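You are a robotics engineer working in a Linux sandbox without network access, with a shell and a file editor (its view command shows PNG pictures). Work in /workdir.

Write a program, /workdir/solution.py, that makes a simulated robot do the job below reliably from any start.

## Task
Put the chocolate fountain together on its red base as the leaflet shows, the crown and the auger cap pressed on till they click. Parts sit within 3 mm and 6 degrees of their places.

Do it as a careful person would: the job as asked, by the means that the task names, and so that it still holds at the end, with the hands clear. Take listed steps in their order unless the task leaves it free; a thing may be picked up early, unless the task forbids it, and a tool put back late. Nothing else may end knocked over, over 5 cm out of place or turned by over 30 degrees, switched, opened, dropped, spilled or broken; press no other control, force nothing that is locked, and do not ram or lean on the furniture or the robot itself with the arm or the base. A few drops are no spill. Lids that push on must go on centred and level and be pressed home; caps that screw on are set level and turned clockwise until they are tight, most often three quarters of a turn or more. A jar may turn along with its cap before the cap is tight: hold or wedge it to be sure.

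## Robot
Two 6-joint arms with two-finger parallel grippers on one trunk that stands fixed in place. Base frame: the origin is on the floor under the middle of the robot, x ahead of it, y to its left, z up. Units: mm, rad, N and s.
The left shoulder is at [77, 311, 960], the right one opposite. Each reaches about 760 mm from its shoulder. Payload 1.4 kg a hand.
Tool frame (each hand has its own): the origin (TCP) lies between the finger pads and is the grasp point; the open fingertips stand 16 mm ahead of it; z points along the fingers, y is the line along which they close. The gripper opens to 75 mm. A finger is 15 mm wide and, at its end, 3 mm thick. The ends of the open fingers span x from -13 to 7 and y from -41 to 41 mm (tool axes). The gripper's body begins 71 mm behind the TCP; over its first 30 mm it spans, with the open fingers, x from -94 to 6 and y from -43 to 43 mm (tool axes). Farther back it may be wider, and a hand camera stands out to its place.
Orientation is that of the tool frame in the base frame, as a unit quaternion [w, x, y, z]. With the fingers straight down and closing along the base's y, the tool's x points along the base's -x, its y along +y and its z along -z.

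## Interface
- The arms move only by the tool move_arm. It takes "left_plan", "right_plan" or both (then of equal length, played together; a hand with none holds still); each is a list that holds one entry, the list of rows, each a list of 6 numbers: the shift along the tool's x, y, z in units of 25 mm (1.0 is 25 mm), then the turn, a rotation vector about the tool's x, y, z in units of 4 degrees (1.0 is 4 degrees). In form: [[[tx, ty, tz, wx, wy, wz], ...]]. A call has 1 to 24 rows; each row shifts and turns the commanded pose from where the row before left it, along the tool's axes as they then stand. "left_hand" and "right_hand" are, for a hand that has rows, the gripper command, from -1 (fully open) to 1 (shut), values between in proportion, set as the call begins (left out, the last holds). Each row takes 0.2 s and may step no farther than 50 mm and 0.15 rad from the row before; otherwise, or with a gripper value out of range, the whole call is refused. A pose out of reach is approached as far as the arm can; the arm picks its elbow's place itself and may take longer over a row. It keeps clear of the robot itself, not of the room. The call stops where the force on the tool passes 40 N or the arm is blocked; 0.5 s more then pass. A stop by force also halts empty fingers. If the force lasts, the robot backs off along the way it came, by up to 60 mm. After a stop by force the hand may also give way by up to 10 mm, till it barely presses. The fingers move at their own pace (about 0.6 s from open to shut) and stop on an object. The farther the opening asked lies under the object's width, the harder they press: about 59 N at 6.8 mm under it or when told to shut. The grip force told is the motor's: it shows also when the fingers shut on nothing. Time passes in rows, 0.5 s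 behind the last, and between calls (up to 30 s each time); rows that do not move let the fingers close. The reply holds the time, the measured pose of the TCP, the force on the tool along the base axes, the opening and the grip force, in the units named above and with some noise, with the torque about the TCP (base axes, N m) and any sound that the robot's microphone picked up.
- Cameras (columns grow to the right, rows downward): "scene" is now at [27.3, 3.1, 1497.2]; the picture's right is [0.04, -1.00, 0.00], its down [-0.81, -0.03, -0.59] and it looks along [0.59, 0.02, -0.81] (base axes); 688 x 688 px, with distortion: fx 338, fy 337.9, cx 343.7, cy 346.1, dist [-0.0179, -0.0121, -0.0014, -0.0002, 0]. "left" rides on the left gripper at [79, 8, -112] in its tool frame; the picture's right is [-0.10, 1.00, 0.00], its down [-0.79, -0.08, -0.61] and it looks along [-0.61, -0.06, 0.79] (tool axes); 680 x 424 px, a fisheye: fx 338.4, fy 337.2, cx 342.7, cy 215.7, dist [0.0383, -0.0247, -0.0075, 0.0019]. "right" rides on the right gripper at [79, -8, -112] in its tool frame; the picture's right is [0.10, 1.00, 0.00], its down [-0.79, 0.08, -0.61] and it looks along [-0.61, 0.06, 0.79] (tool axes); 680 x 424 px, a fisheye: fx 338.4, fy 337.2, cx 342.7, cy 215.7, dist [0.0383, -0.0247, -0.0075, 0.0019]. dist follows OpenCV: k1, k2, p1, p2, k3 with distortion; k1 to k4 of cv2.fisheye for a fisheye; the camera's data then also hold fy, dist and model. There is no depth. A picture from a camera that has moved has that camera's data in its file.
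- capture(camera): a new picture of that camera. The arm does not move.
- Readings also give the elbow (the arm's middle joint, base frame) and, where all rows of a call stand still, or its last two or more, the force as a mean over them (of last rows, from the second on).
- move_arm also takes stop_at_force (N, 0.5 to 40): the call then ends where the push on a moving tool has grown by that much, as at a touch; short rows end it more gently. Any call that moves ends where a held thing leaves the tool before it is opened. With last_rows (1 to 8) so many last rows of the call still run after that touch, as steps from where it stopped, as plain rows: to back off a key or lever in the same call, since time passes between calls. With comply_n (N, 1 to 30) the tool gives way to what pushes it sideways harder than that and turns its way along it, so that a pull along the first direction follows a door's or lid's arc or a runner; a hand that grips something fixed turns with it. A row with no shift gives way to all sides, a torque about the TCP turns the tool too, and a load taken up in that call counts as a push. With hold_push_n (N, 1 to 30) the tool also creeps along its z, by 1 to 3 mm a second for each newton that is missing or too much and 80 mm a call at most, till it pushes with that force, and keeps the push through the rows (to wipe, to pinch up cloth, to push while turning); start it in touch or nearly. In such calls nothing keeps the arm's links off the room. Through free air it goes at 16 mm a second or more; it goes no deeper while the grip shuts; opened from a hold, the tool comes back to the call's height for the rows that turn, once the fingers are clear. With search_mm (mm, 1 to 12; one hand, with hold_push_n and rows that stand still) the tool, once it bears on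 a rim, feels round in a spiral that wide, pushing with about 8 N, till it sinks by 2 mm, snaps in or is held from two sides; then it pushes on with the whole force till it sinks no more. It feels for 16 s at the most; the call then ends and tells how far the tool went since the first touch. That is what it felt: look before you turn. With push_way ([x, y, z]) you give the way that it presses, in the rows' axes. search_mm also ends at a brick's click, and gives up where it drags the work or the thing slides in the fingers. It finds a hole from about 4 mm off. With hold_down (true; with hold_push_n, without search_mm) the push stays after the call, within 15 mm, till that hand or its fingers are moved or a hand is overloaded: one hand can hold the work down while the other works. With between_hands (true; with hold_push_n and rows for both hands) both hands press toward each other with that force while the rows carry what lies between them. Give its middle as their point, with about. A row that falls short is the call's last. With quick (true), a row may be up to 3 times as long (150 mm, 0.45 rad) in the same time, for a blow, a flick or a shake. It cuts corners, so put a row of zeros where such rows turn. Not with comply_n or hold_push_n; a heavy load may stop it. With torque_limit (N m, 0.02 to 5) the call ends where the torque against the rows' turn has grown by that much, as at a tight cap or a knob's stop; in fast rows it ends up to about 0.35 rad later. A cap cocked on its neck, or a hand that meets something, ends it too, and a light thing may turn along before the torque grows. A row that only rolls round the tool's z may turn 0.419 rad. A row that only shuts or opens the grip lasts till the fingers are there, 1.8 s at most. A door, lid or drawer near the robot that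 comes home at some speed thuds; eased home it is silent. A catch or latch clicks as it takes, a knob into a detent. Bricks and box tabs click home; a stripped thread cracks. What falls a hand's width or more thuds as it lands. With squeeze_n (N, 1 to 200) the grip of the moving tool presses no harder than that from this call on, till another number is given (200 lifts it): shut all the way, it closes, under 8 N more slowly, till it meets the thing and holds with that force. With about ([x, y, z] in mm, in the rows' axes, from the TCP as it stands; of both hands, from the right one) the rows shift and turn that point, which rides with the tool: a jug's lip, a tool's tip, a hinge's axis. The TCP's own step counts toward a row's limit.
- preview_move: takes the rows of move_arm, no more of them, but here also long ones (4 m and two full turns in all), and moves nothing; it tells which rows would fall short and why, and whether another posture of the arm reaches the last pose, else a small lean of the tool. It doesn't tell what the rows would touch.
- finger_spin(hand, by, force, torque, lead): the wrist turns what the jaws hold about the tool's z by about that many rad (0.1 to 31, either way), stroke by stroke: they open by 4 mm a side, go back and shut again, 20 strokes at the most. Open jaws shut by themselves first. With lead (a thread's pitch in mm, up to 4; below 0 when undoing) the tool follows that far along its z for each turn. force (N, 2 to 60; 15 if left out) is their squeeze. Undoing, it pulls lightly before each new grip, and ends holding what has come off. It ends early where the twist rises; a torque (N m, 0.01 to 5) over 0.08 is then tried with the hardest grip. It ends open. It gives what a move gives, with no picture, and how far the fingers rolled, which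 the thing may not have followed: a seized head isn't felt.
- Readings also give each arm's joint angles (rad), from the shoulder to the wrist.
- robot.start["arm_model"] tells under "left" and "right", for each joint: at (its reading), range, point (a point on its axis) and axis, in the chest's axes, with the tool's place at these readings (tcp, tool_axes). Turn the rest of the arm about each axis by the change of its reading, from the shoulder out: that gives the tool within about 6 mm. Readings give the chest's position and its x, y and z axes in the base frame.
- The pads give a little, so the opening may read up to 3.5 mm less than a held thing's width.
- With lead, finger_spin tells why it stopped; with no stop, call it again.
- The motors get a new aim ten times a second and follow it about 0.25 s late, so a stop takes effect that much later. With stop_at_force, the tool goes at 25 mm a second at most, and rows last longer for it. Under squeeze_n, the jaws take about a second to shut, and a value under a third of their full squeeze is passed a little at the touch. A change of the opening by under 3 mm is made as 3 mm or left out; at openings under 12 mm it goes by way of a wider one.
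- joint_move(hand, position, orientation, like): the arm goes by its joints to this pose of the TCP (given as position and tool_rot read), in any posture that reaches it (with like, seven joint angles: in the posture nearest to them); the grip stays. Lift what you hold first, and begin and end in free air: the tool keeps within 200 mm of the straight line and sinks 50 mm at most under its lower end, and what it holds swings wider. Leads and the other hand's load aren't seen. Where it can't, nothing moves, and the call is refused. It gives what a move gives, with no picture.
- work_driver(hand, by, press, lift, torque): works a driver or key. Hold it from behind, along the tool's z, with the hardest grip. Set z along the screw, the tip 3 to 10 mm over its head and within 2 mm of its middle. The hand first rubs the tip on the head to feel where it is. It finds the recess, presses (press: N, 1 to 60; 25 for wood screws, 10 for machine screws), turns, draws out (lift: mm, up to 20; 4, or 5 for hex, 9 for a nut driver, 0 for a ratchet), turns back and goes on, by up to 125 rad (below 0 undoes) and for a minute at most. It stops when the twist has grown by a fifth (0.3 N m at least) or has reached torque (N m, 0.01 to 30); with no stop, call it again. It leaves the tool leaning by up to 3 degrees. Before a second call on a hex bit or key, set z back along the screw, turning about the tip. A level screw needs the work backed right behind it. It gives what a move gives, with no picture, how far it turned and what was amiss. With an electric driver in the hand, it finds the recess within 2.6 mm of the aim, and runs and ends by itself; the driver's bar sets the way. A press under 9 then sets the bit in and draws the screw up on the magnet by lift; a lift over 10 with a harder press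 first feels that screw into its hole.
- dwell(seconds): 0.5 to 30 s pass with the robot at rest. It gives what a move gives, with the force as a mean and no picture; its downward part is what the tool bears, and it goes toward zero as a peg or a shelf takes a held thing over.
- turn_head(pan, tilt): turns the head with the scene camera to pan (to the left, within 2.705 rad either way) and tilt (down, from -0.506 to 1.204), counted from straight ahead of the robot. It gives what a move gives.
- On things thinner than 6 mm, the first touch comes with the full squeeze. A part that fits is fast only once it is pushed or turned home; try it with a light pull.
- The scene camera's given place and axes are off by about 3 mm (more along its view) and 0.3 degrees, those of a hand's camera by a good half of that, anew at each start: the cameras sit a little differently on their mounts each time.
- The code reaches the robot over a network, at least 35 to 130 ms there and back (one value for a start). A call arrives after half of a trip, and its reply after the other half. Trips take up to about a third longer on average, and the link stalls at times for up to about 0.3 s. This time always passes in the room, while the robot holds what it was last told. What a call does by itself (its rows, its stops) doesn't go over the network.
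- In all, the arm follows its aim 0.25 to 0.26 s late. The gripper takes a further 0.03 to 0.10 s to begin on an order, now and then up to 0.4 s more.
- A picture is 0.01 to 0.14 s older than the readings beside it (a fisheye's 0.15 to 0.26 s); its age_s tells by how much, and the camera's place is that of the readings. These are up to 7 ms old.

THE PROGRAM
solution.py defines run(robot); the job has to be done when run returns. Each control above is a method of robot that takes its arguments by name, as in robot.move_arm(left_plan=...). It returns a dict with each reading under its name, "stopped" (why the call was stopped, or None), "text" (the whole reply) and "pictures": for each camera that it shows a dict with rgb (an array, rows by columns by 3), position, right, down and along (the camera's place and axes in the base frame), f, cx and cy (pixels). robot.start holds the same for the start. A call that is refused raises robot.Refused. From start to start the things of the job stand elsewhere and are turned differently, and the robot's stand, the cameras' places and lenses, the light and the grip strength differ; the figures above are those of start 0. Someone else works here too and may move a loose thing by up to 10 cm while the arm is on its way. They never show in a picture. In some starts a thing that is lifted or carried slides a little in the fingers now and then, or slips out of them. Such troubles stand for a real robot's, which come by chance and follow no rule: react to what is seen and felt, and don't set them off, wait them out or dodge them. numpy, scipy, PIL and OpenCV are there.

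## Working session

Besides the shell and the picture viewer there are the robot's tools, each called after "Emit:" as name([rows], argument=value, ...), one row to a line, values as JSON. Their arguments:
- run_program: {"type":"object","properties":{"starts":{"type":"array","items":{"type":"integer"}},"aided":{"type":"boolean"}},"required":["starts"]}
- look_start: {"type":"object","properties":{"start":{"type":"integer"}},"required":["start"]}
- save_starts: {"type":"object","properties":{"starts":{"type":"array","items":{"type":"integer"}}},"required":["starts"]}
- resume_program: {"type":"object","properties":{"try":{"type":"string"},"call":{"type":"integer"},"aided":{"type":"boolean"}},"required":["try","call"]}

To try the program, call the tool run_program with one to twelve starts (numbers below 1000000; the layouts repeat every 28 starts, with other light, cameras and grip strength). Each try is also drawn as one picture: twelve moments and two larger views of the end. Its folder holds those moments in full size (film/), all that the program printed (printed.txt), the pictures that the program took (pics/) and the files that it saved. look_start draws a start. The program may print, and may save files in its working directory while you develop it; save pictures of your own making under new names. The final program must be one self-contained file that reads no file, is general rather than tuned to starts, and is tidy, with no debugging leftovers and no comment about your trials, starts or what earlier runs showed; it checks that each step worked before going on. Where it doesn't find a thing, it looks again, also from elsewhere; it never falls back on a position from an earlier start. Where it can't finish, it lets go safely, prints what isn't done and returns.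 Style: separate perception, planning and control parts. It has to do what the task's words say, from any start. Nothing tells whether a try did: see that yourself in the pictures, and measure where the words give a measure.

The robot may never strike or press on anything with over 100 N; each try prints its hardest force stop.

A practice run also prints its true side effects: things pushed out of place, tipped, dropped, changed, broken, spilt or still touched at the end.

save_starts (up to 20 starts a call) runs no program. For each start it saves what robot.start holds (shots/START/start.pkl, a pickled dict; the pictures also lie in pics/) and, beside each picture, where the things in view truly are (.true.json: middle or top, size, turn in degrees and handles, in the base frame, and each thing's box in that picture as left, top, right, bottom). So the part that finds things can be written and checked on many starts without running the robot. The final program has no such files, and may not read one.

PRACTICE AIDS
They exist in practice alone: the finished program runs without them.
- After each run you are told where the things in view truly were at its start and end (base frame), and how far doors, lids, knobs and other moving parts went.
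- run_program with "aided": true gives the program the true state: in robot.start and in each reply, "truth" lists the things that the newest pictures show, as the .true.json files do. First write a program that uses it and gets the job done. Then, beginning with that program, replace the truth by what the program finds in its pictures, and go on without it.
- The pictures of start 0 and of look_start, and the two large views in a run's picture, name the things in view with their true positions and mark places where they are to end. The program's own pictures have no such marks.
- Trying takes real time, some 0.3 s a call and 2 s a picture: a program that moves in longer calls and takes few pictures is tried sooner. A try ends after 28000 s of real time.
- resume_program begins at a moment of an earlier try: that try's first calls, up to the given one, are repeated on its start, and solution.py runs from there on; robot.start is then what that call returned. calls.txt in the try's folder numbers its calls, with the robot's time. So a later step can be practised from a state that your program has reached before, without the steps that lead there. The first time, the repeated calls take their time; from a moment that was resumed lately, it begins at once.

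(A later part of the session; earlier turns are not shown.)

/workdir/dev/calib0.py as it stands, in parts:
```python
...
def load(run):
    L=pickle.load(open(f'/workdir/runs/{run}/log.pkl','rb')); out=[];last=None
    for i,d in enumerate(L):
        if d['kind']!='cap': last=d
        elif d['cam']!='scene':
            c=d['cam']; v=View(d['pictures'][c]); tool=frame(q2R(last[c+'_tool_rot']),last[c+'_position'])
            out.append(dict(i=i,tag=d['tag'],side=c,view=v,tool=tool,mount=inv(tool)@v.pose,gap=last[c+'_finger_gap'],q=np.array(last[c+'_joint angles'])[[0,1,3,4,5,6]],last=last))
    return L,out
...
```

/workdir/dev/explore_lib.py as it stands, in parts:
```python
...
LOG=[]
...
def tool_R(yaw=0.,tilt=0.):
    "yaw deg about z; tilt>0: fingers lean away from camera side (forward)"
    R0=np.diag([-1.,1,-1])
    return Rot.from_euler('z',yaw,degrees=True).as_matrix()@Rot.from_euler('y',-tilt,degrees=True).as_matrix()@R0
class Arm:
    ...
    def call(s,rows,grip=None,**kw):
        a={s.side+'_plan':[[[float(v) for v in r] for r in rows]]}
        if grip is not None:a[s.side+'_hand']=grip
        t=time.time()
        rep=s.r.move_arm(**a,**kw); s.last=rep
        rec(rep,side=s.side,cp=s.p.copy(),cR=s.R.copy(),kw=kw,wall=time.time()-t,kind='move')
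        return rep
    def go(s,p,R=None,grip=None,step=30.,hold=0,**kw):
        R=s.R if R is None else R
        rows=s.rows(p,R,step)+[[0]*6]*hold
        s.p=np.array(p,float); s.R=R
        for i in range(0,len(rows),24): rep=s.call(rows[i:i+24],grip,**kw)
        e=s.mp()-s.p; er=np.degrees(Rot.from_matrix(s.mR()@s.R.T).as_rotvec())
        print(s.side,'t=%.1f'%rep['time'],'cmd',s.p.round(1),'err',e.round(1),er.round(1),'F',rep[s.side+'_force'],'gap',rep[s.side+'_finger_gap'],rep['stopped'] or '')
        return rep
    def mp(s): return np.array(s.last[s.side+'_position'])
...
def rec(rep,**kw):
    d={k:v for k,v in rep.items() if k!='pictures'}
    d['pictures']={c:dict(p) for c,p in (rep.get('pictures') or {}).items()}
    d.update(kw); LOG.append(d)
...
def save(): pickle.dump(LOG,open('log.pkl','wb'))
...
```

```bash
cd /workdir && cat src/3_finding.py dev/lib.py && cat solution.py
```

```text
def ramp(value, start, end):
    return np.clip((value - start) / (end - start), 0, 1)


class Survey:
    """Looks over the table in one view for parts that stand upright, and for what else is on it."""

    AREA = np.array([[130, -620], [850, 620]])
    TILE = 40
    SURE = 0.76

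    def __init__(self, world, view):
        self.world, self.view = world, view
        camera = world.pose(view)
        self.eye, self.back = camera[:3, 3], inverse(camera)
        self.hidden = world.hider(self.eye)
        self.colours = self.sort_colours()

    def pixels(self, points):
        return self.view.pixels(apply(self.back, points))

    def sees(self, points):
        return self.view.shows(apply(self.back, points)) & ~self.hidden(points)

    def sample(self, image, pixels):
        u, v = (np.clip(pixels[..., i] + 0.5, 0, self.view.size[i] - 1).astype(np.int32) for i in (0, 1))
        return image[v, u]

    def sort_colours(self):
        """How well each pixel fits each named colour, judged against the table's own."""
        logs = np.log(cv2.GaussianBlur(self.view.rgb, (0, 0), 0.8) + 12)
        middle = box(np.arange(250, 600, 8), np.arange(-260, 300, 8), [TABLE])
        samples = self.sample(logs, self.pixels(middle[self.sees(middle)])).reshape(-1, 3)
        samples = samples if len(samples) > 50 else logs[::8, ::8].reshape(-1, 3)
        green = samples @ [-0.5, 1, -0.5]
        difference = logs - np.median(samples[green >= np.median(green)], 0)
        pink, warm, light = (difference @ np.float32(w) for w in ([0.5, -1, 0.5], [1, 0, -1], [1 / 3] * 3))
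        neutral = ramp(np.abs(warm), 0.25, 0.12)
        rough = cv2.morphologyEx(light, cv2.MORPH_GRADIENT, np.ones((3, 3), np.uint8))
        plain = neutral * ramp(light, -0.7, -0.45) * ramp(rough, 0.2, 0.08)
        return {"red": ramp(pink, 0.15, 0.3) * ramp(warm, 0.3, 0.6),
                "wood": ramp(warm, 0.12, 0.25) * ramp(pink, 0.2, 0.1) * ramp(light, -0.8, -0.55),
                "dark": ramp(light, -0.35, -0.8) * neutral,
                "steel": ramp(pink, 0.02, 0.05) * neutral * ramp(light, -1.1, -0.7),
                "table": ramp(np.abs(pink), 0.05, 0.03) * plain, "plain": plain}

    def rings(self, kind, spot):
        """The points of the part's coloured rings that would show, and a ring of table round it."""
        shape, a = SHAPES[kind], np.linspace(0, 2 * np.pi, 20, endpoint=False)
        for r, z, colour in COLOURS[kind] + [(shape.radius + 10.5, 0, "table")]:
            points = np.c_[r * np.cos(a), r * np.sin(a), np.full(len(a), z)]
            points = points[~shape.hides(points, self.eye - spot)]
            if len(points):
                yield points + spot, colour

    def match(self, kind, spot, shifts, careful=False):
        """How much edges and colours speak for the part at spot + each shift.

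        A careful match leaves out what known things hide."""
        shape, view, eye = SHAPES[kind], self.view, self.eye - spot

        def placed(points):
            pixels = self.pixels(points)
            return pixels + np.tensordot(shifts, self.pixels(points + np.eye(3)[:, None]) - pixels, 1)

        def shown(points):
            return self.sees(points) if careful else np.ones(len(points), bool)

        rings = [(points[shown(points)], colour) for points, colour in self.rings(kind, spot)]
        if len(rings) < 2 or any(len(points) == 0 for points, _ in rings):
            return np.zeros(len(shifts))
        *own, around = [self.sample(self.colours[colour], placed(points)).mean(1) for points, colour in rings]
        likely = (np.mean(own, 0) > 0.25) & (around > 0.2)
        score = likely * 0.3 * (np.mean(own, 0) + around)
        if likely.any():
            points, tangents = shape.outline(eye, World.SPACING * np.linalg.norm(eye) / view.focal[0])
            keep = np.flatnonzero(~shape.hides(points, eye))
            keep = keep[::1 + len(keep) // 100]
            seen = shown(points[keep] + spot)
            if seen.mean() < 0.55:
                return np.zeros(len(shifts))
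            points, tangents, shifts = points[keep[seen]] + spot, tangents[keep[seen]], shifts[likely]
            normals = view.normals(apply(self.back, points), tangents @ self.back[:3, :3].T)
            score[likely] += view.edginess(placed(points), normals).mean(1)
        return score

    def best_near(self, kind, spot, span, careful=False):
        pixel = np.linalg.norm(self.eye - spot) / self.view.focal[0]
        steps = np.linspace(-span / 2, span / 2, int((2.5 if careful else 1.1) * span / pixel) + 2)
        shifts = box(steps, steps, [0])
        score = self.match(kind, spot, shifts, careful)
        return score.max(), spot + shifts[score.argmax()]

    def find(self, parts):
        """Looks for parts whose place is not known, and puts those it finds into the world."""
        tiles = box(*(np.arange(low, high, self.TILE) for low, high in self.AREA.T), [TABLE])
        tiles = tiles[self.view.shows(apply(self.back, tiles))]
        table = tiles[self.sample(self.colours["table"], self.pixels(tiles)) > 0.5]
        tiles = tiles[np.any(np.linalg.norm(tiles[:, None] - table, axis=2) < 125, 1)]
        leads = []
        for kind in dict.fromkeys(part.kind for part in parts):
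            peaks = sorted((self.best_near(kind, tile, self.TILE) for tile in tiles), key=lambda peak: -peak[0])
            leads += [(kind, spot) for score, spot in peaks[:12] if score > 0.45]
        missing = list(parts)
        while missing:
            wanted = {part.kind: part for part in missing}
            leads = [(kind, spot) for kind, spot in leads if kind in wanted and self.world.has_room(kind, spot, -4)]
            scored = [self.best_near(kind, spot, 6, careful=True) for kind, spot in leads]
            best = max(range(len(leads)), key=lambda i: scored[i][0], default=None)
            if best is None or scored[best][0] < self.SURE:
                break
            part = wanted[leads.pop(best)[0]]
            self.world.put(part, frame(scored[best][1]), ON_TABLE)
            hidden = self.world.hider(self.eye)
            fit = self.world.fit(self.view, part, hidden)
            if fit and fit.good:
                missing.remove(part)
                self.hidden = hidden
            else:
                self.world.parts.remove(part)
        return missing

    def clutter(self):
        """How high unknown things may stand on the table."""
        plain = self.colours["plain"] > 0.5
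        green, known = self.colours["table"] > 0.5, np.zeros(plain.shape, np.uint8)
        for part in self.world.parts:
            outline = self.pixels(apply(self.world.pose(part), part.shape.surface(12)))
            cv2.fillConvexPoly(known, cv2.convexHull(np.rint(outline).astype(np.int32)), 1)
        known = cv2.dilate(known, np.ones((9, 9), np.uint8)) > 0
        xs, ys = (np.arange(low, high, Clutter.CELL) for low, high in self.AREA.T)
        cells = box(xs, ys, [TABLE]).reshape(len(xs), len(ys), 3)

        def heights(taken, smallest, highest):
            taken = cv2.morphologyEx(np.uint8(taken & ~known), cv2.MORPH_OPEN, np.ones((smallest,) * 2, np.uint8))
            levels = [self.sample(taken, self.pixels(cells + UP * z)) for z in np.arange(0, highest, Clutter.CELL)]
            return np.cumprod(levels, 0).sum(0) * Clutter.CELL

        def within(points, margin):
            planes = ConvexHull(points).equations
            return np.all(cells[..., :2] @ planes[:, :2].T + planes[:, 2] < -margin, -1)

        free = self.sample(green, self.pixels(cells)) & self.view.shows(apply(self.back, cells))
        top = cells[ndimage.binary_opening(free, iterations=4)][:, :2]
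        on_table, in_front = within(top, 12), within(np.vstack([top, [0, 0]]), 0)
        beside = heights(~green & ~plain, 9, 70) * ~in_front
        return Clutter(self.AREA[0], np.where(on_table, heights(~green, 3, 150), beside), on_table)


class Clutter:
    """The things that are no parts of the fountain, as heights over a grid on the table."""

    CELL = 6

    def __init__(self, corner, heights, on_table):
        self.corner, self.heights = np.r_[corner, TABLE], heights
        filled = np.arange(0, 260, self.CELL) < heights[..., None]
        self.field = ndimage.distance_transform_edt(~filled).astype(np.float32) * self.CELL - self.CELL / 2
        self.inland = ndimage.distance_transform_edt(on_table & (heights == 0)) * self.CELL

    def cell(self, points):
        index = np.rint((points - self.corner) / self.CELL).astype(int)
        return tuple(np.moveaxis(np.clip(index, 0, np.array(self.field.shape) - 1), -1, 0))

    def distance(self, points):
        return self.field[self.cell(points)]

    def free_round(self, spots):
        """The radius of bare table round each spot."""
        return self.inland[self.cell(spots)[:2]]
import glob,pickle,time,json,os,sys
for _f in sorted(glob.glob('/workdir/src/[0-8]_*.py')): exec(compile(open(_f).read(),_f,'exec'))
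np.set_printoptions(suppress=True,precision=2,linewidth=200)
NAMES={'fountain base':'base','fountain basin':'basin','fountain auger':'auger','fountain tower':'tower','large tier':'large tier','medium tier':'medium tier','small tier':'small tier','tier spacer':'spacer','fountain crown':'crown','auger cap':'cap'}
def truth_parts(things):
    out=[]
    for t in things:
        if t['name'] in NAMES:
            out.append((NAMES[t['name']],np.array([t['centre'][0],t['centre'][1],t['foot_top_z'][0]])))
            if t['name']=='fountain auger': out.append(('stand',np.array([t['centre'][0],t['centre'][1],730.])))
    return out
def overlay(world,view,fits=None,k=2,dots=True):
    im=cv2.resize((255*(view.rgb[...,::-1]/255.)**0.85).astype(np.uint8),None,fx=k,fy=k,interpolation=cv2.INTER_CUBIC)
    hidden=world.hider(world.pose(view)[:3,3]); labels=[]
    for p in world.parts:
        P,_=world.lines(view,p,hidden)
        if not len(P): continue
        uv=view.pixels(apply(inverse(world.pose(view))@world.pose(p),P)); f=(fits or {}).get(p)
        col=(0,255,255) if f is None else (255,0,255) if f.good else (0,0,255)
        if dots:
            for u in uv: cv2.circle(im,tuple(np.round(((u+.5)*k-.5)*8).astype(int)),5,col,-1,cv2.LINE_AA,3)
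        if f: labels.append((uv.mean(0)*k,'%.2f'%f.quality))
    if view.fisheye: im=np.ascontiguousarray(im[::-1,::-1])
    for u,t in labels:
        if view.fisheye: u=np.array(im.shape[1::-1])-u
        cv2.putText(im,t,tuple(u.astype(int)),0,0.45,(255,0,0),1,cv2.LINE_AA)
    return im
def sheet(ims,cols,path):
    h=max(i.shape[0] for i in ims);w=max(i.shape[1] for i in ims)
    ims=[cv2.copyMakeBorder(i,0,h-i.shape[0],0,w-i.shape[1],0) for i in ims]
    while len(ims)%cols: ims.append(np.zeros_like(ims[0]))
    cv2.imwrite(path,np.vstack([np.hstack(ims[i:i+cols]) for i in range(0,len(ims),cols)]))
import numpy as np, pickle, time, os
from scipy.spatial.transform import Rotation as Rot
LOG=[]
def q2R(q): return Rot.from_quat([q[1],q[2],q[3],q[0]]).as_matrix()
def tool_R(yaw=0.,tilt=0.):
    "yaw deg about z; tilt>0: fingers lean away from camera side (forward)"
    R0=np.diag([-1.,1,-1])
    return Rot.from_euler('z',yaw,degrees=True).as_matrix()@Rot.from_euler('y',-tilt,degrees=True).as_matrix()@R0
class Arm:
    def __init__(s,robot,side):
        s.r=robot; s.side=side; s.last=robot.start
        s.p=np.array(robot.start[side+'_position'],float); s.R=q2R(robot.start[side+'_tool_rot'])
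    def rows(s,p,R,step=30.,rot=0.12,n=None):
        p=np.array(p,float)
        rv=Rot.from_matrix(s.R.T@R).as_rotvec()
        n=n or max(1,int(np.ceil(max(np.linalg.norm(p-s.p)/step,np.linalg.norm(rv)/rot))))
        out=[];Rc=s.R.copy();d=(p-s.p)/n
        for i in range(n):
            out.append(list(Rc.T@d/25)+list(np.degrees(rv/n)/4))
            Rc=Rc@Rot.from_rotvec(rv/n).as_matrix()
        return out
    def call(s,rows,grip=None,**kw):
        a={s.side+'_plan':[[[float(v) for v in r] for r in rows]]}
        if grip is not None:a[s.side+'_hand']=grip
        t=time.time()
        rep=s.r.move_arm(**a,**kw); s.last=rep
        rec(rep,side=s.side,cp=s.p.copy(),cR=s.R.copy(),kw=kw,wall=time.time()-t,kind='move')
        return rep
    def go(s,p,R=None,grip=None,step=30.,hold=0,**kw):
        R=s.R if R is None else R
        rows=s.rows(p,R,step)+[[0]*6]*hold
        s.p=np.array(p,float); s.R=R
        for i in range(0,len(rows),24): rep=s.call(rows[i:i+24],grip,**kw)
        e=s.mp()-s.p; er=np.degrees(Rot.from_matrix(s.mR()@s.R.T).as_rotvec())
        print(s.side,'t=%.1f'%rep['time'],'cmd',s.p.round(1),'err',e.round(1),er.round(1),'F',rep[s.side+'_force'],'gap',rep[s.side+'_finger_gap'],rep['stopped'] or '')
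        return rep
    def mp(s): return np.array(s.last[s.side+'_position'])
    def mR(s): return q2R(s.last[s.side+'_tool_rot'])
def rec(rep,**kw):
    d={k:v for k,v in rep.items() if k!='pictures'}
    d['pictures']={c:dict(p) for c,p in (rep.get('pictures') or {}).items()}
    d.update(kw); LOG.append(d)
def cap(robot,cam,tag=''):
    t=time.time(); rep=robot.capture(camera=cam); rec(rep,kind='cap',cam=cam,tag=tag,wall=time.time()-t); return rep
def save(): pickle.dump(LOG,open('log.pkl','wb'))
def truth(rep):
    T={}
    for t in rep['truth']:
        n=t['name']
        while n in T: n+='2'
        T[n]=t
    return T
import numpy as np,pickle
from scipy.spatial.transform import Rotation as Rot
def rodr(a,t):
    K=np.array([[0,-a[2],a[1]],[a[2],0,-a[0]],[-a[1],a[0],0]])
    return np.eye(3)+np.sin(t)*K+(1-np.cos(t))*K@K
class Kin:
    def __init__(s,m,chest=(0,0,960.)):
        idx=[0,1,3,4,5,6]
        s.at=np.array(m['at'])[idx]; s.lim=np.array(m['range'])[idx]
        s.pt=np.array(m['point'])[idx]+chest; ax=np.array(m['axis'])[idx]; s.ax=ax/np.linalg.norm(ax,axis=1)[:,None]
        s.tcp=np.array(m['tcp'])+chest
        U,_,V=np.linalg.svd(np.array(m['tool_axes']).T); s.R0=U@V
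    def fk(s,q,jac=False):
        R=np.eye(3);t=np.zeros(3);P=[];A=[]
        for i in range(6):
            P.append(R@s.pt[i]+t);A.append(R@s.ax[i])
            r=rodr(s.ax[i],q[i]-s.at[i]); t=t+R@(s.pt[i]-r@s.pt[i]); R=R@r
        p=R@s.tcp+t
        if not jac: return p,R@s.R0
        P=np.array(P);A=np.array(A)
        return p,R@s.R0,np.vstack([np.cross(A,p-P).T,A.T]),P
    def ik(s,p,R,q0=None,margin=0.0):
        q=(s.at if q0 is None else q0).copy()
        for it in range(60):
            pp,RR,J,_=s.fk(q,True)
            e=np.r_[p-pp,200*Rot.from_matrix(R@RR.T).as_rotvec()]
            if np.linalg.norm(e)<0.05:break
            J=J.copy();J[3:]*=200
            dq=np.linalg.solve(J.T@J+100*np.eye(6),J.T@e)
            dq*=min(1,0.4/np.abs(dq).max())
            q=np.clip(q+dq,s.lim[:,0]+margin,s.lim[:,1]-margin)
        return q,np.linalg.norm(e)
def tool_R(yaw=0.,tilt=0.):
    R0=np.diag([-1.,1,-1])
    return Rot.from_euler('z',yaw,degrees=True).as_matrix()@Rot.from_euler('y',-tilt,degrees=True).as_matrix()@R0
def run(robot):
    try: body(robot)
    finally: save()
def body(robot):
    rec(robot.start,kind='start')
    T=truth(robot.start)
    L=Arm(robot,'left');R=Arm(robot,'right')
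    K={s:Kin(robot.start['arm_model'][s]) for s in('left','right')}
    rng=np.random.default_rng(1)
    b=np.array(T['fountain base']['centre'])
    def go(A,p,Rr):
        rep=A.go(p,Rr,hold=1)
        if 'out of reach' in rep['text']:
            print('SHORT',[l for l in rep['text'].split('\n') if 'reach' in l]); A.p=A.mp();A.R=A.mR()
    go(L,[330,450,1000],tool_R(0,25));go(R,[330,-450,1000],tool_R(0,25)); cap(robot,'scene')
    for A,sg in((L,1),(R,-1)):
        n=0
        while n<26:
            tilt=rng.uniform(0,55); p=np.array([rng.uniform(230,b[0]+20),b[1]+sg*rng.uniform(-120,330),rng.uniform(935,1000)])
            if rng.random()<.4 and p[0]<330: p[2]-=0
            yaw=np.degrees(np.arctan2(b[1]-p[1]+rng.uniform(-100,100),b[0]+30-p[0]))
            rad=np.degrees(np.arctan2(p[1]-sg*300,p[0]-60))
            if abs(yaw-rad)>60: continue
            Rr=tool_R(yaw,tilt)@Rot.from_euler('z',rng.uniform(-10,10),degrees=True).as_matrix()
            q,e=K[A.side].ik(p,Rr,margin=0.1)
            if e>0.5 or q[2]<0.6: continue
            go(A,p,Rr);cap(robot,A.side,'r');n+=1
            if n%5==0:
                for d in ([0,8,0],[0,-8,0],[0,0,8],[0,0,-8]):
                    go(A,p+d,Rr);cap(robot,A.side,'d')
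        go(A,[330,sg*450,1000],tool_R(0,25))
    for pan,tilt in((0,0.9),(0.3,1.1),(-0.3,0.8)):
        rec(robot.turn_head(pan=pan,tilt=tilt),kind='head');cap(robot,'scene')
```

View /workdir/start0/pics/000_scene.png

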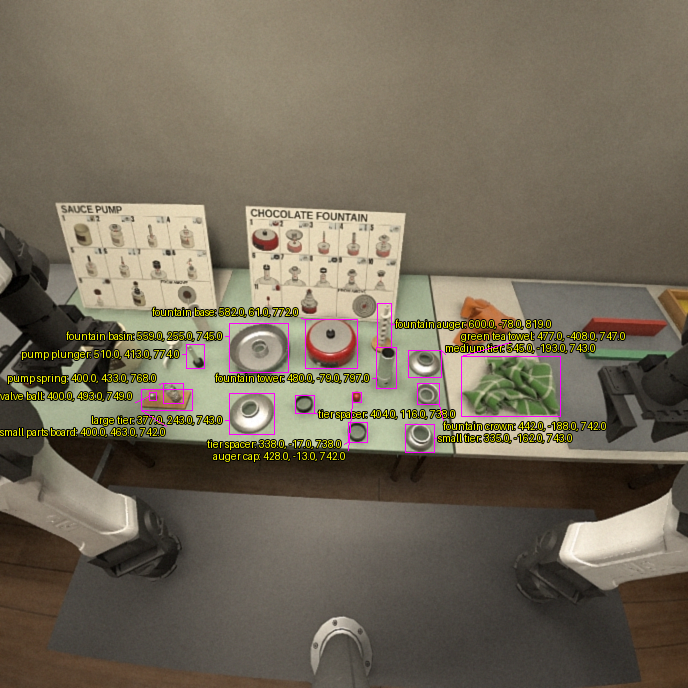

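```bash
cd /workdir && cat dev/t_track.py dev/t_det.py; cat dev/o0.txt dev/o13.txt; python3 -c "
import json
for t in json.load(open('shots/0/pics/000_scene.true.json')) if isinstance(json.load(open('shots/0/pics/000_scene.true.json')),list) else json.load(open('shots/0/pics/000_scene.true.json'))['things']: print(t)
"; python3 -c "
import pickle
s=pickle.load(open('/workdir/shots/0/start.pkl','rb'))
print(s.keys()); print(s['arm_model']['right'])
"
```

```text
from lib import *
run=sys.argv[1]; n=int(run.split('start')[1])
L=pickle.load(open(f'/workdir/runs/{run}/log.pkl','rb'))
W=World(L[0]); tp=truth_parts(json.load(open(f'/workdir/shots/{n}/pics/000_scene.true.json'))['things'])
rng=np.random.default_rng(0)
for k,p in tp: W.put(Part(k,None),frame(p+np.r_[rng.normal(size=2)*1.5,0]),[3,3,.3,.002,.002,0])
for i,d in enumerate(L[1:int(sys.argv[2])],1):
    if d['kind']!='cap': W.read(d); continue
    t=time.time(); v=View(d['cam'],d['pictures'][d['cam']]); c0=W.pose(v); fits=W.observe(v); c1=W.pose(v)
    print(i,d['cam'],'%.2fs'%(time.time()-t),(c1[:3,3]-c0[:3,3]).round(1),np.degrees(rotvec(c1[:3,:3]@c0[:3,:3].T)).round(2),' '.join('%s%s:%d/%.2f/%.0f'%('' if f.good else '!',p.kind[:4],f.points,f.quality,f.surprise) for p,f in fits.items()))
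    if len(sys.argv)>3 and i==int(sys.argv[3]): cv2.imwrite('a.png',overlay(W,v,fits))
for p,(k,t) in zip(W.parts,tp): print(k,W.pose(p)[:3,3]-t)
for s in SIDES: print(W.belief.mean[W.arms[s].block].reshape(6,6)/np.where(ArmState.SIGMA>.5,1,DEG))
from lib import *
KINDS=['base','basin','tower','large tier','medium tier','small tier','spacer','spacer','crown','cap','stand']
ims=[]
for n in map(int,sys.argv[1].split(',')):
    s=pickle.load(open(f'/workdir/shots/{n}/start.pkl','rb')); W=World(s); v=View('scene',s['pictures']['scene']); S=Survey(W,v)
    tp=truth_parts(json.load(open(f'/workdir/shots/{n}/pics/000_scene.true.json'))['things']); t=time.time()
    miss=S.find([Part(k) for k in KINDS]); t1=time.time()
    wrong=[(p.kind,W.pose(p)[:2,3].round()) for p in W.parts if min(np.linalg.norm(W.pose(p)[:2,3]-q[:2]) for k,q in tp if k==p.kind)>16]
    vis=['%s(%s)'%(m.kind,'/'.join('%.1f'%S.sees(np.vstack([p for p,c in S.rings(k,q)])).mean() for k,q in tp if k==m.kind)) for m in miss]
    print(n,'%.1fs'%(t1-t),'WRONG' if wrong else '',wrong or '','missing',*vis)
    if len(sys.argv)>2:
        for p in list(W.parts):
            if p.kind=='stand': W.put(Part('auger'),W.pose(p)@frame([0,0,10]),ON_TABLE)
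        C=S.clutter(); h=cv2.applyColorMap(np.clip(C.heights*1.6,0,255).astype(np.uint8),cv2.COLORMAP_TURBO); h[(C.inland>0)]=(60,110,60)
        for k,q in tp: cv2.circle(h,(int((q[1]+620)/6),int((q[0]-130)/6)),int(SHAPES[k].radius/6),(255,255,255),1)
        ims+=[v.rgb[190:490,...,::-1].astype(np.uint8),cv2.resize(h[::-1,::-1],None,fx=2.5,fy=2.5,interpolation=cv2.INTER_NEAREST)]
if ims: sheet(ims,2,'a.png')
0 7.5s   missing
4 8.7s   missing
6 8.6s   missing
25 7.8s   missing
1 6.6s   missing basin(0.0) tower(0.0) large tier(0.4) medium tier(0.3) stand(0.0)
2 6.9s   missing base(0.5) basin(0.3) tower(0.5) stand(0.3)
3 6.8s   missing basin(0.1) tower(0.2) stand(0.1)
5 6.5s   missing basin(0.1)
7 7.0s   missing cap(0.2) stand(0.0)
8 7.4s   missing basin(0.0) large tier(0.6)
9 6.9s   missing basin(0.1) tower(0.0)
10 6.1s   missing base(0.4) basin(0.0) spacer(0.8/0.6) cap(0.0)
11 6.4s   missing base(0.5) basin(0.1) tower(0.7)
12 7.4s   missing tower(0.0) cap(0.0) stand(0.1)
13 7.7s   missing basin(0.3)
14 7.4s   missing basin(0.3)
15 5.8s   missing base(0.1) basin(0.2) small tier(0.6) spacer(0.0/0.5)
16 6.9s   missing basin(0.1) tower(0.4) cap(0.7) stand(0.0)
17 7.3s   missing
18 6.7s   missing tower(0.0) stand(0.3)
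19 7.2s   missing base(0.4) basin(0.1) large tier(0.6) stand(0.0)
20 7.2s   missing basin(0.5)
21 7.1s   missing base(0.3) basin(0.5)
22 7.4s   missing basin(0.3) stand(0.1)
23 7.6s WRONG [('small tier', array([291., -44.]))] missing basin(0.2) crown(0.8) cap(0.0)
24 7.8s   missing base(0.5) basin(0.4) tower(0.5)
26 6.6s   missing basin(0.2) tower(0.6) cap(0.1)
27 7.7s   missing basin(0.0)
{'name': 'fountain base', 'centre': [582.0, 61.0, 772.0], 'size': [140.0, 140.0, 84.0], 'yaw': -101.0, 'tilt': 0, 'foot_top_z': [730.0, 814.0], 'box': [305, 319, 357, 368]}
{'name': 'fountain basin', 'centre': [559.0, 255.0, 745.0], 'size': [161.0, 161.0, 30.0], 'yaw': -88.0, 'tilt': 0, 'foot_top_z': [730.0, 760.0], 'box': [229, 323, 288, 372]}
{'name': 'fountain auger', 'centre': [600.0, -78.0, 819.0], 'size': [27.0, 26.0, 158.0], 'yaw': -84.0, 'tilt': 0, 'foot_top_z': [740.0, 898.0], 'box': [377, 303, 391, 347]}
{'name': 'fountain tower', 'centre': [480.0, -79.0, 797.0], 'size': [42.0, 42.0, 134.0], 'yaw': 113.0, 'tilt': 0, 'foot_top_z': [730.0, 864.0], 'box': [376, 347, 396, 388]}
{'name': 'large tier', 'centre': [377.0, 243.0, 743.0], 'size': [110.0, 110.0, 27.0], 'yaw': 34.0, 'tilt': 0, 'foot_top_z': [730.0, 757.0], 'box': [229, 393, 274, 434]}
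{'name': 'tier spacer', 'centre': [404.0, 116.0, 738.0], 'size': [44.0, 44.0, 16.0], 'yaw': -105.0, 'tilt': 0, 'foot_top_z': [730.0, 746.0], 'box': [295, 395, 314, 413]}
{'name': 'medium tier', 'centre': [545.0, -193.0, 743.0], 'size': [88.0, 88.0, 27.0], 'yaw': -179.0, 'tilt': 0, 'foot_top_z': [730.0, 757.0], 'box': [408, 350, 441, 377]}
{'name': 'tier spacer', 'centre': [338.0, -17.0, 738.0], 'size': [44.0, 44.0, 16.0], 'yaw': 156.0, 'tilt': 0, 'foot_top_z': [730.0, 746.0], 'box': [348, 422, 367, 442]}
{'name': 'small tier', 'centre': [335.0, -162.0, 743.0], 'size': [68.0, 68.0, 27.0], 'yaw': -55.0, 'tilt': 0, 'foot_top_z': [730.0, 757.0], 'box': [405, 424, 434, 452]}
{'name': 'fountain crown', 'centre': [442.0, -188.0, 742.0], 'size': [56.0, 56.0, 24.0], 'yaw': 10.0, 'tilt': 0, 'foot_top_z': [730.0, 754.0], 'box': [417, 383, 439, 404]}
{'name': 'auger cap', 'centre': [428.0, -13.0, 742.0], 'size': [22.0, 22.0, 25.0], 'yaw': -23.0, 'tilt': 0, 'foot_top_z': [730.0, 755.0], 'box': [352, 392, 361, 402]}
{'name': 'pump spring', 'centre': [400.0, 433.0, 768.0], 'size': [25.0, 25.0, 60.0], 'yaw': -90.0, 'tilt': 0, 'foot_top_z': [738.0, 798.0], 'box': [163, 383, 183, 403]}
{'name': 'valve ball', 'centre': [400.0, 493.0, 749.0], 'size': [18.0, 18.0, 18.0], 'yaw': -90.0, 'tilt': 0, 'foot_top_z': [740.0, 758.0], 'box': [149, 392, 156, 400]}
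{'name': 'small parts board', 'centre': [400.0, 463.0, 742.0], 'size': [110.0, 48.0, 24.0], 'yaw': -90.0, 'tilt': 0, 'foot_top_z': [730.0, 754.0], 'box': [141, 389, 192, 410]}
{'name': 'green tea towel', 'centre': [477.0, -408.0, 747.0], 'corners': [[400.0, -307.0, 732.0], [410.0, -511.0, 735.0], [548.0, -531.0, 734.0], [575.0, -361.0, 732.0]], 'top_z': 790.0, 'own_corners': [[456.0, -319.0, 731.0], [415.0, -375.0, 731.0], [550.0, -487.0, 731.0], [575.0, -361.0, 732.0]], 'lies_open': 0.27, 'box': [461, 356, 560, 416]}
{'name': 'pump plunger', 'centre': [510.0, 413.0, 774.0], 'size': [26.0, 26.0, 88.0], 'yaw': -90.0, 'tilt': 0, 'foot_top_z': [730.0, 818.0], 'box': [186, 344, 204, 368]}
dict_keys(['stopped', 'text', 'time', 'left_position', 'left_tool_rot', 'left_force', 'left_ft_torque', 'left_finger_gap', 'left_grip_force', 'left_joint angles', 'left_elbow', 'right_position', 'right_tool_rot', 'right_force', 'right_ft_torque', 'right_finger_gap', 'right_grip_force', 'right_joint angles', 'right_elbow', 'chest position', 'chest axes', 'head pan, tilt', 'pictures', 'arm_model'])
{'at': [-0.59795, 0.07976, 0.0, 1.79594, 1.25786, 1.58232, -0.59463], 'range': [[-2.58309, 3.01942], [-1.53589, 2.05949], [0.0, 0.0], [0.03491, 3.05433], [-1.53589, 1.53589], [0.03491, 3.10669], [-2.05949, 2.05949]], 'point': [[60.0, -300.0, -40.9], [76.5, -311.2, 0.0], [76.5, -311.2, 0.0], [93.9, -323.1, 263.2], [302.0, -464.8, 246.8], [335.1, -487.4, 173.2], [302.5, -465.6, 137.5]], 'axis': [[0.0, 0.0, 1.0], [0.563, 0.8265, 0.0], [0.0, 0.0, 0.0], [0.563, 0.8265, 0.0], [0.563, 0.8265, 0.0], [-0.8264, 0.563, -0.0081], [0.0002, -0.014, -0.9999]], 'slides': [False, False, False, False, False, False, False], 'tcp': [258.5, -467.3, 6.5], 'tool_axes': [[-1.0, 0.0034, -0.0003], [0.0034, 0.9999, -0.014],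 [0.0002, -0.014, -0.9999]]}
```

```bash
cd /workdir && ls runs/004_start0 runs/005_start0 | head -30; grep -i -E "preview|reach|short" runs/004_start0/printed.txt | cut -c1-400 | head -20; python3 - <<'E'
import pickle
L=pickle.load(open('/workdir/runs/006_start0/log.pkl','rb'))
print(L[1]['text']); print([k for k in L[1]])
print([k for k in L[3]], L[3]['text'])
print(L[1]['truth'][:2] if 'truth' in L[1] else None)
E
head -5 runs/006_start0/calls.txt | cut -c1-300; cat dev/t_lag.py
```

```text
runs/004_start0:
calls.txt
film
film.png
log.pkl
pics
printed.txt
solution.py

runs/005_start0:
calls.txt
film
film.png
log.pkl
pics
printed.txt
solution.py
time: 1.6
left_position: [330.0, 450.2, 999.4]
left_tool_rot: [0.21, 0.001, 0.978, 0.0]
left_force: [1.2, 0.8, 0.2]
left_ft_torque: [-0.03, 0.04, 0.01]
left_finger_gap: 75.0
left_grip_force: 0.0
left_joint angles: [-0.557, -0.052, 0.0, 1.806, 1.023, 1.351, -0.518]
left_elbow: [64.8, 303.0, 1224.0]
right_position: [258.6, -467.1, 966.7]
right_tool_rot: [0.0, 0.002, 1.0, -0.007]
right_force: [0.3, 1.1, 0.5]
right_ft_torque: [-0.04, 0.01, 0.01]
right_finger_gap: 75.0
right_grip_force: 0.0
right_joint angles: [-0.597, 0.08, 0.0, 1.796, 1.258, 1.583, -0.595]
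right_elbow: [94.0, -323.0, 1223.0]
left joints allow a turn about the tool's z of: [1.571, -2.793]
chest position: [0.1, 0.1, 959.9]
chest axes: [[1.0, 0.0, 0.0], [0.0, 1.0, 0.0], [0.0, 0.0, 1.0]]
head pan, tilt: [0.042, 0.939]
['stopped', 'text', 'time', 'left_position', 'left_tool_rot', 'left_force', 'left_ft_torque', 'left_finger_gap', 'left_grip_force', 'left_joint angles', 'left_elbow', 'right_position', 'right_tool_rot', 'right_force', 'right_ft_torque', 'right_finger_gap', 'right_grip_force', 'right_joint angles', 'right_elbow', "left joints allow a turn about the tool's z of", 'chest position', 'chest axes', 'head pan, tilt', 'truth', 'pictures', 'side', 'cp', 'cR', 'kw', 'wall', 'kind']
['stopped', 'text', 'taken', 'truth', 'pictures', 'kind', 'cam', 'tag', 'wall'] taken
[{'name': 'fountain base', 'centre': [582.0, 61.0, 772.0], 'size': [140.0, 140.0, 84.0], 'yaw': -101.0, 'tilt': 0, 'foot_top_z': [730.0, 814.0]}, {'name': 'fountain basin', 'centre': [559.0, 255.0, 745.0], 'size': [161.0, 161.0, 30.0], 'yaw': -88.0, 'tilt': 0, 'foot_top_z': [730.0, 760.0]}]
1 1.6 s move_arm
2 3.2 s move_arm
3 3.2 s capture
4 6.0 s move_arm
5 6.1 s capture
import pickle,time
exec(open('/workdir/src/0_head.py').read()+open('/workdir/src/1_models.py').read())
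np.set_printoptions(suppress=True,precision=2,linewidth=200)
for run in('006_start0','006_start13'):
  L=pickle.load(open(f'/workdir/runs/{run}/log.pkl','rb'))
  for side in SIDES:
    K=Kinematics(L[0]['arm_model'][side],L[0]['chest position']); rows=[];prev=None;off=None
    for d in L:
        if d['kind']=='move' and d['side']==side:
            w=d[side+'_tool_rot'];T=frame(d[side+'_position'],Rotation.from_quat(w[1:]+w[:1]).as_matrix())
            q=K.joints(T);qc=K.joints(frame(d['cp'],d['cR']))
            if prev is not None and 'reach' not in d['text']: rows.append(np.r_[np.degrees(qc-q),np.degrees(q-prev),K.torques(q)])
            prev=q
    R=np.array(rows);R=R[np.isfinite(R).all(1)]
    for j in range(6):
        m=np.abs(R[:,6+j])>1; A=np.c_[np.ones(m.sum()),np.sign(R[m,6+j]),R[m,12+j]]
        c=np.linalg.lstsq(A,R[m,j],rcond=None)[0]
        print(run,side,j+1,m.sum(),c,'res',np.percentile(np.abs(R[m,j]-A@c),[50,90]))
```

```bash
cd /workdir && python3 - <<'E'
import pickle
for r in ('004_start0','005_start0','006_start0','006_start13'):
    L=pickle.load(open(f'/workdir/runs/{r}/log.pkl','rb'))
    seen=set()
    for d in L:
        t=d.get('text','')
        for l in t.split('\n'):
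            k=l.split(':')[0]
            if not l.startswith(('left_','right_','time','chest','head','left j','right j')) and l not in seen:
                seen.add(l); print(r,d.get('kind'),repr(l[:400]), d.get('stopped'))
E
cat runs/004_start0/printed.txt | cut -c1-250 | tail -30; grep -n preview dev/e*.py; cd dev; python3 t_lag.py
```

```text
004_start0 cap 'taken' None
004_start0 move 'right hand out of reach, approached as far as the arm can: row 10 (row 10: joint 4 at its end (1 is at the shoulder); short by 26.0 mm and 0.0 rad)' None
004_start0 move "right hand out of reach, approached as far as the arm can: row 2 (row 2: the arm can't take that pose from this posture; short by 5.0 mm and 0.0 rad)" None
004_start0 move "right hand out of reach, approached as far as the arm can: row 1 (row 1: the arm can't take that pose from this posture; short by 25.0 mm and 0.017 rad)" None
004_start0 move "right hand out of reach, approached as far as the arm can: row 4 (row 4: the arm would meet the robot's body; short by 21.0 mm and 0.087 rad)" None
004_start0 move "left hand out of reach, approached as far as the arm can: row 7 (row 7: the arm can't take that pose from this posture; short by 11.0 mm and 0.017 rad)" None
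005_start0 cap 'taken' None
006_start0 cap 'taken' None
006_start13 cap 'taken' None
right t=2.6 cmd [ 258.6 -467.1 1016.6] err [-0.7  0.6 -1.3] [-0.1 -0.1  0. ] F [-0.5, 0.4, -0.8] gap 75.0 
taken 0.9493041038513184
right t=5.3 cmd [ 400. -200. 1020.] err [-25.7 -48.   -2.6] [ 0.1 -0.1  0.1] F [-1.7, 0.3, -2.4] gap 75.0 
right t=7.5 cmd [ 560.  -50. 1020.] err [-28.7 -48.6  -1.9] [ 0.1  0.7 -0.2] F [-7.3, -2.4, -3.4] gap 75.0 
right t=8.7 cmd [ 680.  -30. 1000.] err [-106.5  -59.6    6.9] [-0.4  0.6 -0.1] F [-1.5, -1.1, -0.3] gap 75.0 
right t=9.6 cmd [ 680.  140. 1000.] err [-103.1 -226.7    9.3] [  0.   -0.2 -10. ] F [2.3, 0.9, 0.0] gap 75.0 
right t=10.9 cmd [680. 100. 930.] err [-109.  -224.6   13.8] [  0.4  -1.1 -10.2] F [1.9, 2.0, 0.3] gap 75.0 
right t=12.6 cmd [560.  61. 930.] err [-110.2 -206.2    9.4] [ 0.  -0.9 -9.9] F [3.9, 0.9, 0.4] gap 75.0 
right t=13.8 cmd [582.  61. 850.] err [-116.4 -207.9   11.7] [-0.4 -0.4 -9.8] F [-7.0, -1.7, -0.8] gap 75.0 
right t=15.5 cmd [560.  61. 860.] err [-113.2 -206.     8.7] [-0.1 -0.1 -9.7] F [3.5, 0.6, 0.4] gap 75.0 
right t=17.2 cmd [560.  61. 950.] err [-118.1 -205.8    9.5] [-0.3 -0.9 -9.6] F [-6.3, -3.3, -2.4] gap 75.0 
right t=18.8 cmd [600. -78. 940.] err [-139.2 -210.3    8.1] [-0.5 -0.1 -9.9] F [-4.9, 0.0, -1.3] gap 75.0 
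right t=20.5 cmd [480. -79. 940.] err [-136.5 -190.9    8.4] [-0.1  0.  -9.8] F [3.0, -0.8, 1.1] gap 75.0 
right t=21.9 cmd [480. -79. 900.] err [-137.3 -189.9    9.3] [-0.2 -0.6 -9.8] F [-4.6, 0.4, -0.8] gap 75.0 
right t=23.2 cmd [480. -79. 940.] err [-137.  -189.6    8.5] [ 0.2 -0.2 -9.8] F [3.3, -0.9, 1.3] gap 75.0 
right t=24.8 cmd [ 442. -200.  940.] err [-157.3 -181.6    9.4] [-0.2 -0.2 -9.9] F [4.0, -1.7, 0.3] gap 75.0 
right t=26.6 cmd [ 442. -188.  790.] err [-153.9 -183.2   11.6] [-0.2 -0.7 -9.8] F [-0.4, 0.4, 2.1] gap 75.0 
right t=28.2 cmd [ 442. -188.  790.] err [-155.7 -182.2   10.2] [ 0.2 -0.8 -9.8] F [-3.5, 0.5, 0.6] gap 75.0 
right t=29.8 cmd [ 335. -162.  790.] err [-128.8 -173.6    7.5] [ 0.1  4.7 -9.8] F [3.5, 0.3, -0.9] gap 75.0 
right t=31.2 cmd [ 335. -162.  790.] err [-128.7 -171.8    8.2] [ 0.7  4.4 -9.8] F [-2.8, 0.4, 0.6] gap 75.0 
right t=32.9 cmd [338. -17. 780.] err [-104.7 -174.     8.1] [ 0.8  4.9 -9.8] F [0.2, 0.4, -0.1] gap 75.0 
right t=34.2 cmd [400. -13. 790.] err [-104.  -184.8    2.4] [  0.4   5.  -10.1] F [0.8, -1.4, 1.6] gap 75.0 
right t=35.5 cmd [338. -17. 850.] err [-101.5 -176.5    4.2] [-0.2  5.1 -9.9] F [0.1, 0.3, -1.4] gap 75.0 
right t=38.2 cmd [ 350. -300.  960.] err [-138.6 -172.     5.8] [ 0.5  4.5 -9.9] F [-1.5, 2.2, -0.7] gap 75.0 
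left t=40.6 cmd [377. 243. 950.] err [0.2 0.6 1.1] [-0.2  0.1  0.1] F [-6.5, 1.4, -2.0] gap 75.0 
left t=42.3 cmd [377. 243. 800.] err [ 2.4 -0.8  2.1] [-0.3 -0.2  0.1] F [0.3, 0.2, 1.7] gap 75.0 
left t=44.0 cmd [377. 243. 800.] err [-0.1  1.1 -1.5] [-0.2  0.6 -0.2] F [3.0, -0.6, -1.3] gap 75.0 
left t=46.1 cmd [559. 255. 810.] err [ 6.1 -2.8 -0.5] [-0.1 -5.8 -0.1] F [-4.8, 0.6, -1.3] gap 75.0 
left t=47.9 cmd [540. 255. 820.] err [-12.1   0.6  -6.2] [-0.  -0.3  0.1] F [4.1, -1.1, -0.9] gap 75.0 
left t=50.0 cmd [400. 200. 950.] err [-14.8   0.8  -8.8] [ 0.3 -1.  -0.2] F [-4.8, 1.7, -2.0] gap 75.0 
dev/e2.py:64:    print(robot.preview_move(right_plan=[[[0,0,20,0,0,0]]])['text'])
006_start0 left 1 40 [-0.1   0.19  0.  ] res [0.08 0.19]
006_start0 left 2 30 [-0.21  0.15  0.04] res [0.19 0.49]
006_start0 left 3 37 [ 1.97  0.23 -0.38] res [0.23 0.48]
006_start0 left 4 38 [-0.12  0.18  0.34] res [0.17 0.44]
006_start0 left 5 27 [-0.12  0.18 -0.57] res [0.14 0.28]
006_start0 left 6 38 [-0.09  0.21 -0.  ] res [0.14 0.28]
006_start0 right 1 35 [0.   0.22 0.  ] res [0.09 0.19]
006_start0 right 2 30 [0.11 0.28 0.01] res [0.11 0.41]
006_start0 right 3 39 [-0.55  0.28  0.09] res [0.21 0.71]
006_start0 right 4 37 [ 0.06  0.18 -0.2 ] res [0.2  0.42]
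006_start0 right 5 29 [-0.    0.17 -0.7 ] res [0.14 0.29]
006_start0 right 6 34 [0.13 0.24 0.  ] res [0.15 0.31]
006_start13 left 1 38 [0.05 0.22 0.  ] res [0.12 0.36]
006_start13 left 2 26 [ 0.19  0.31 -0.01] res [0.16 0.32]
006_start13 left 3 37 [-0.8   0.35  0.11] res [0.19 0.46]
006_start13 left 4 38 [-0.19  0.32  0.27] res [0.16 0.44]
006_start13 left 5 26 [ 0.03  0.22 -0.44] res [0.13 0.31]
006_start13 left 6 36 [-0.08  0.29 -0.  ] res [0.14 0.3 ]
006_start13 right 1 31 [0.03 0.24 0.  ] res [0.12 0.34]
006_start13 right 2 34 [-0.12  0.32  0.03] res [0.23 0.4 ]
006_start13 right 3 42 [ 1.43  0.38 -0.3 ] res [0.23 0.67]
006_start13 right 4 40 [-0.1   0.32  0.5 ] res [0.2  0.54]
006_start13 right 5 27 [0.05 0.34 0.71] res [0.22 0.47]
006_start13 right 6 32 [0.01 0.3  0.  ] res [0.17 0.43]
```

```bash
cd /workdir && cat dev/explore_lib.py > solution.py && cat >> solution.py <<'E'
def run(robot):
    try: body(robot)
    finally: save()
def body(robot):
    np.set_printoptions(suppress=True,precision=2,linewidth=200)
    rec(robot.start,kind='start')
    R=Arm(robot,'right')
    for rows in ([[0,0,-1,0,0,0]],[[0,0,20,0,0,0]],[[0,0,-1,0,0,0],[4,0,0,0,0,0],[8,0,0,0,0,0]]):
        r=robot.preview_move(right_plan=[rows]); print({k:v for k,v in r.items() if k not in('pictures','truth')})
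    R.go([350,-350,1010],tool_R(20,30),hold=1)
    p0=np.array([480.,-50,990]);R0=tool_R(30,50)
    R.go(p0,R0,hold=1)
    def step(d,hold=0,tag=''):
        rows=R.rows(R.p+d,R.R)+[[0]*6]*hold; R.p=R.p+d; rep=R.call(rows); LOG[-1]['tag']=tag; return R.mp()
    for ax in range(3):
        out=[]
        for sg in (1,-1,1):
            for i in range(10):
                out.append(step(np.eye(3)[ax]*sg*0.7,tag='h%d'%ax)-p0)
        print('axis',ax); print(np.array(out).T)
    rng=np.random.default_rng(0)
    for k in range(6):
        goal=R.mp()+rng.normal(size=3)*(2 if k%2 else 15); out=[]
        for i in range(7):
            step(goal-R.mp(),tag='c'); out.append(R.mp()-goal)
        print('goal',k); print(np.array(out).T)
    for i in range(3):
        r=robot.dwell(seconds=2); print('dwell',r['right_position'],r['right_force'])
    r=R.last
    t=time.time(); r2=robot.joint_move(hand='right',position=list(r['right_position']),orientation=list(r['right_tool_rot'])); print(r['right_position'],r2['right_position'],r2['time']-r['time'],r2['text'][-400:])
E
```

```text
(no output)
```

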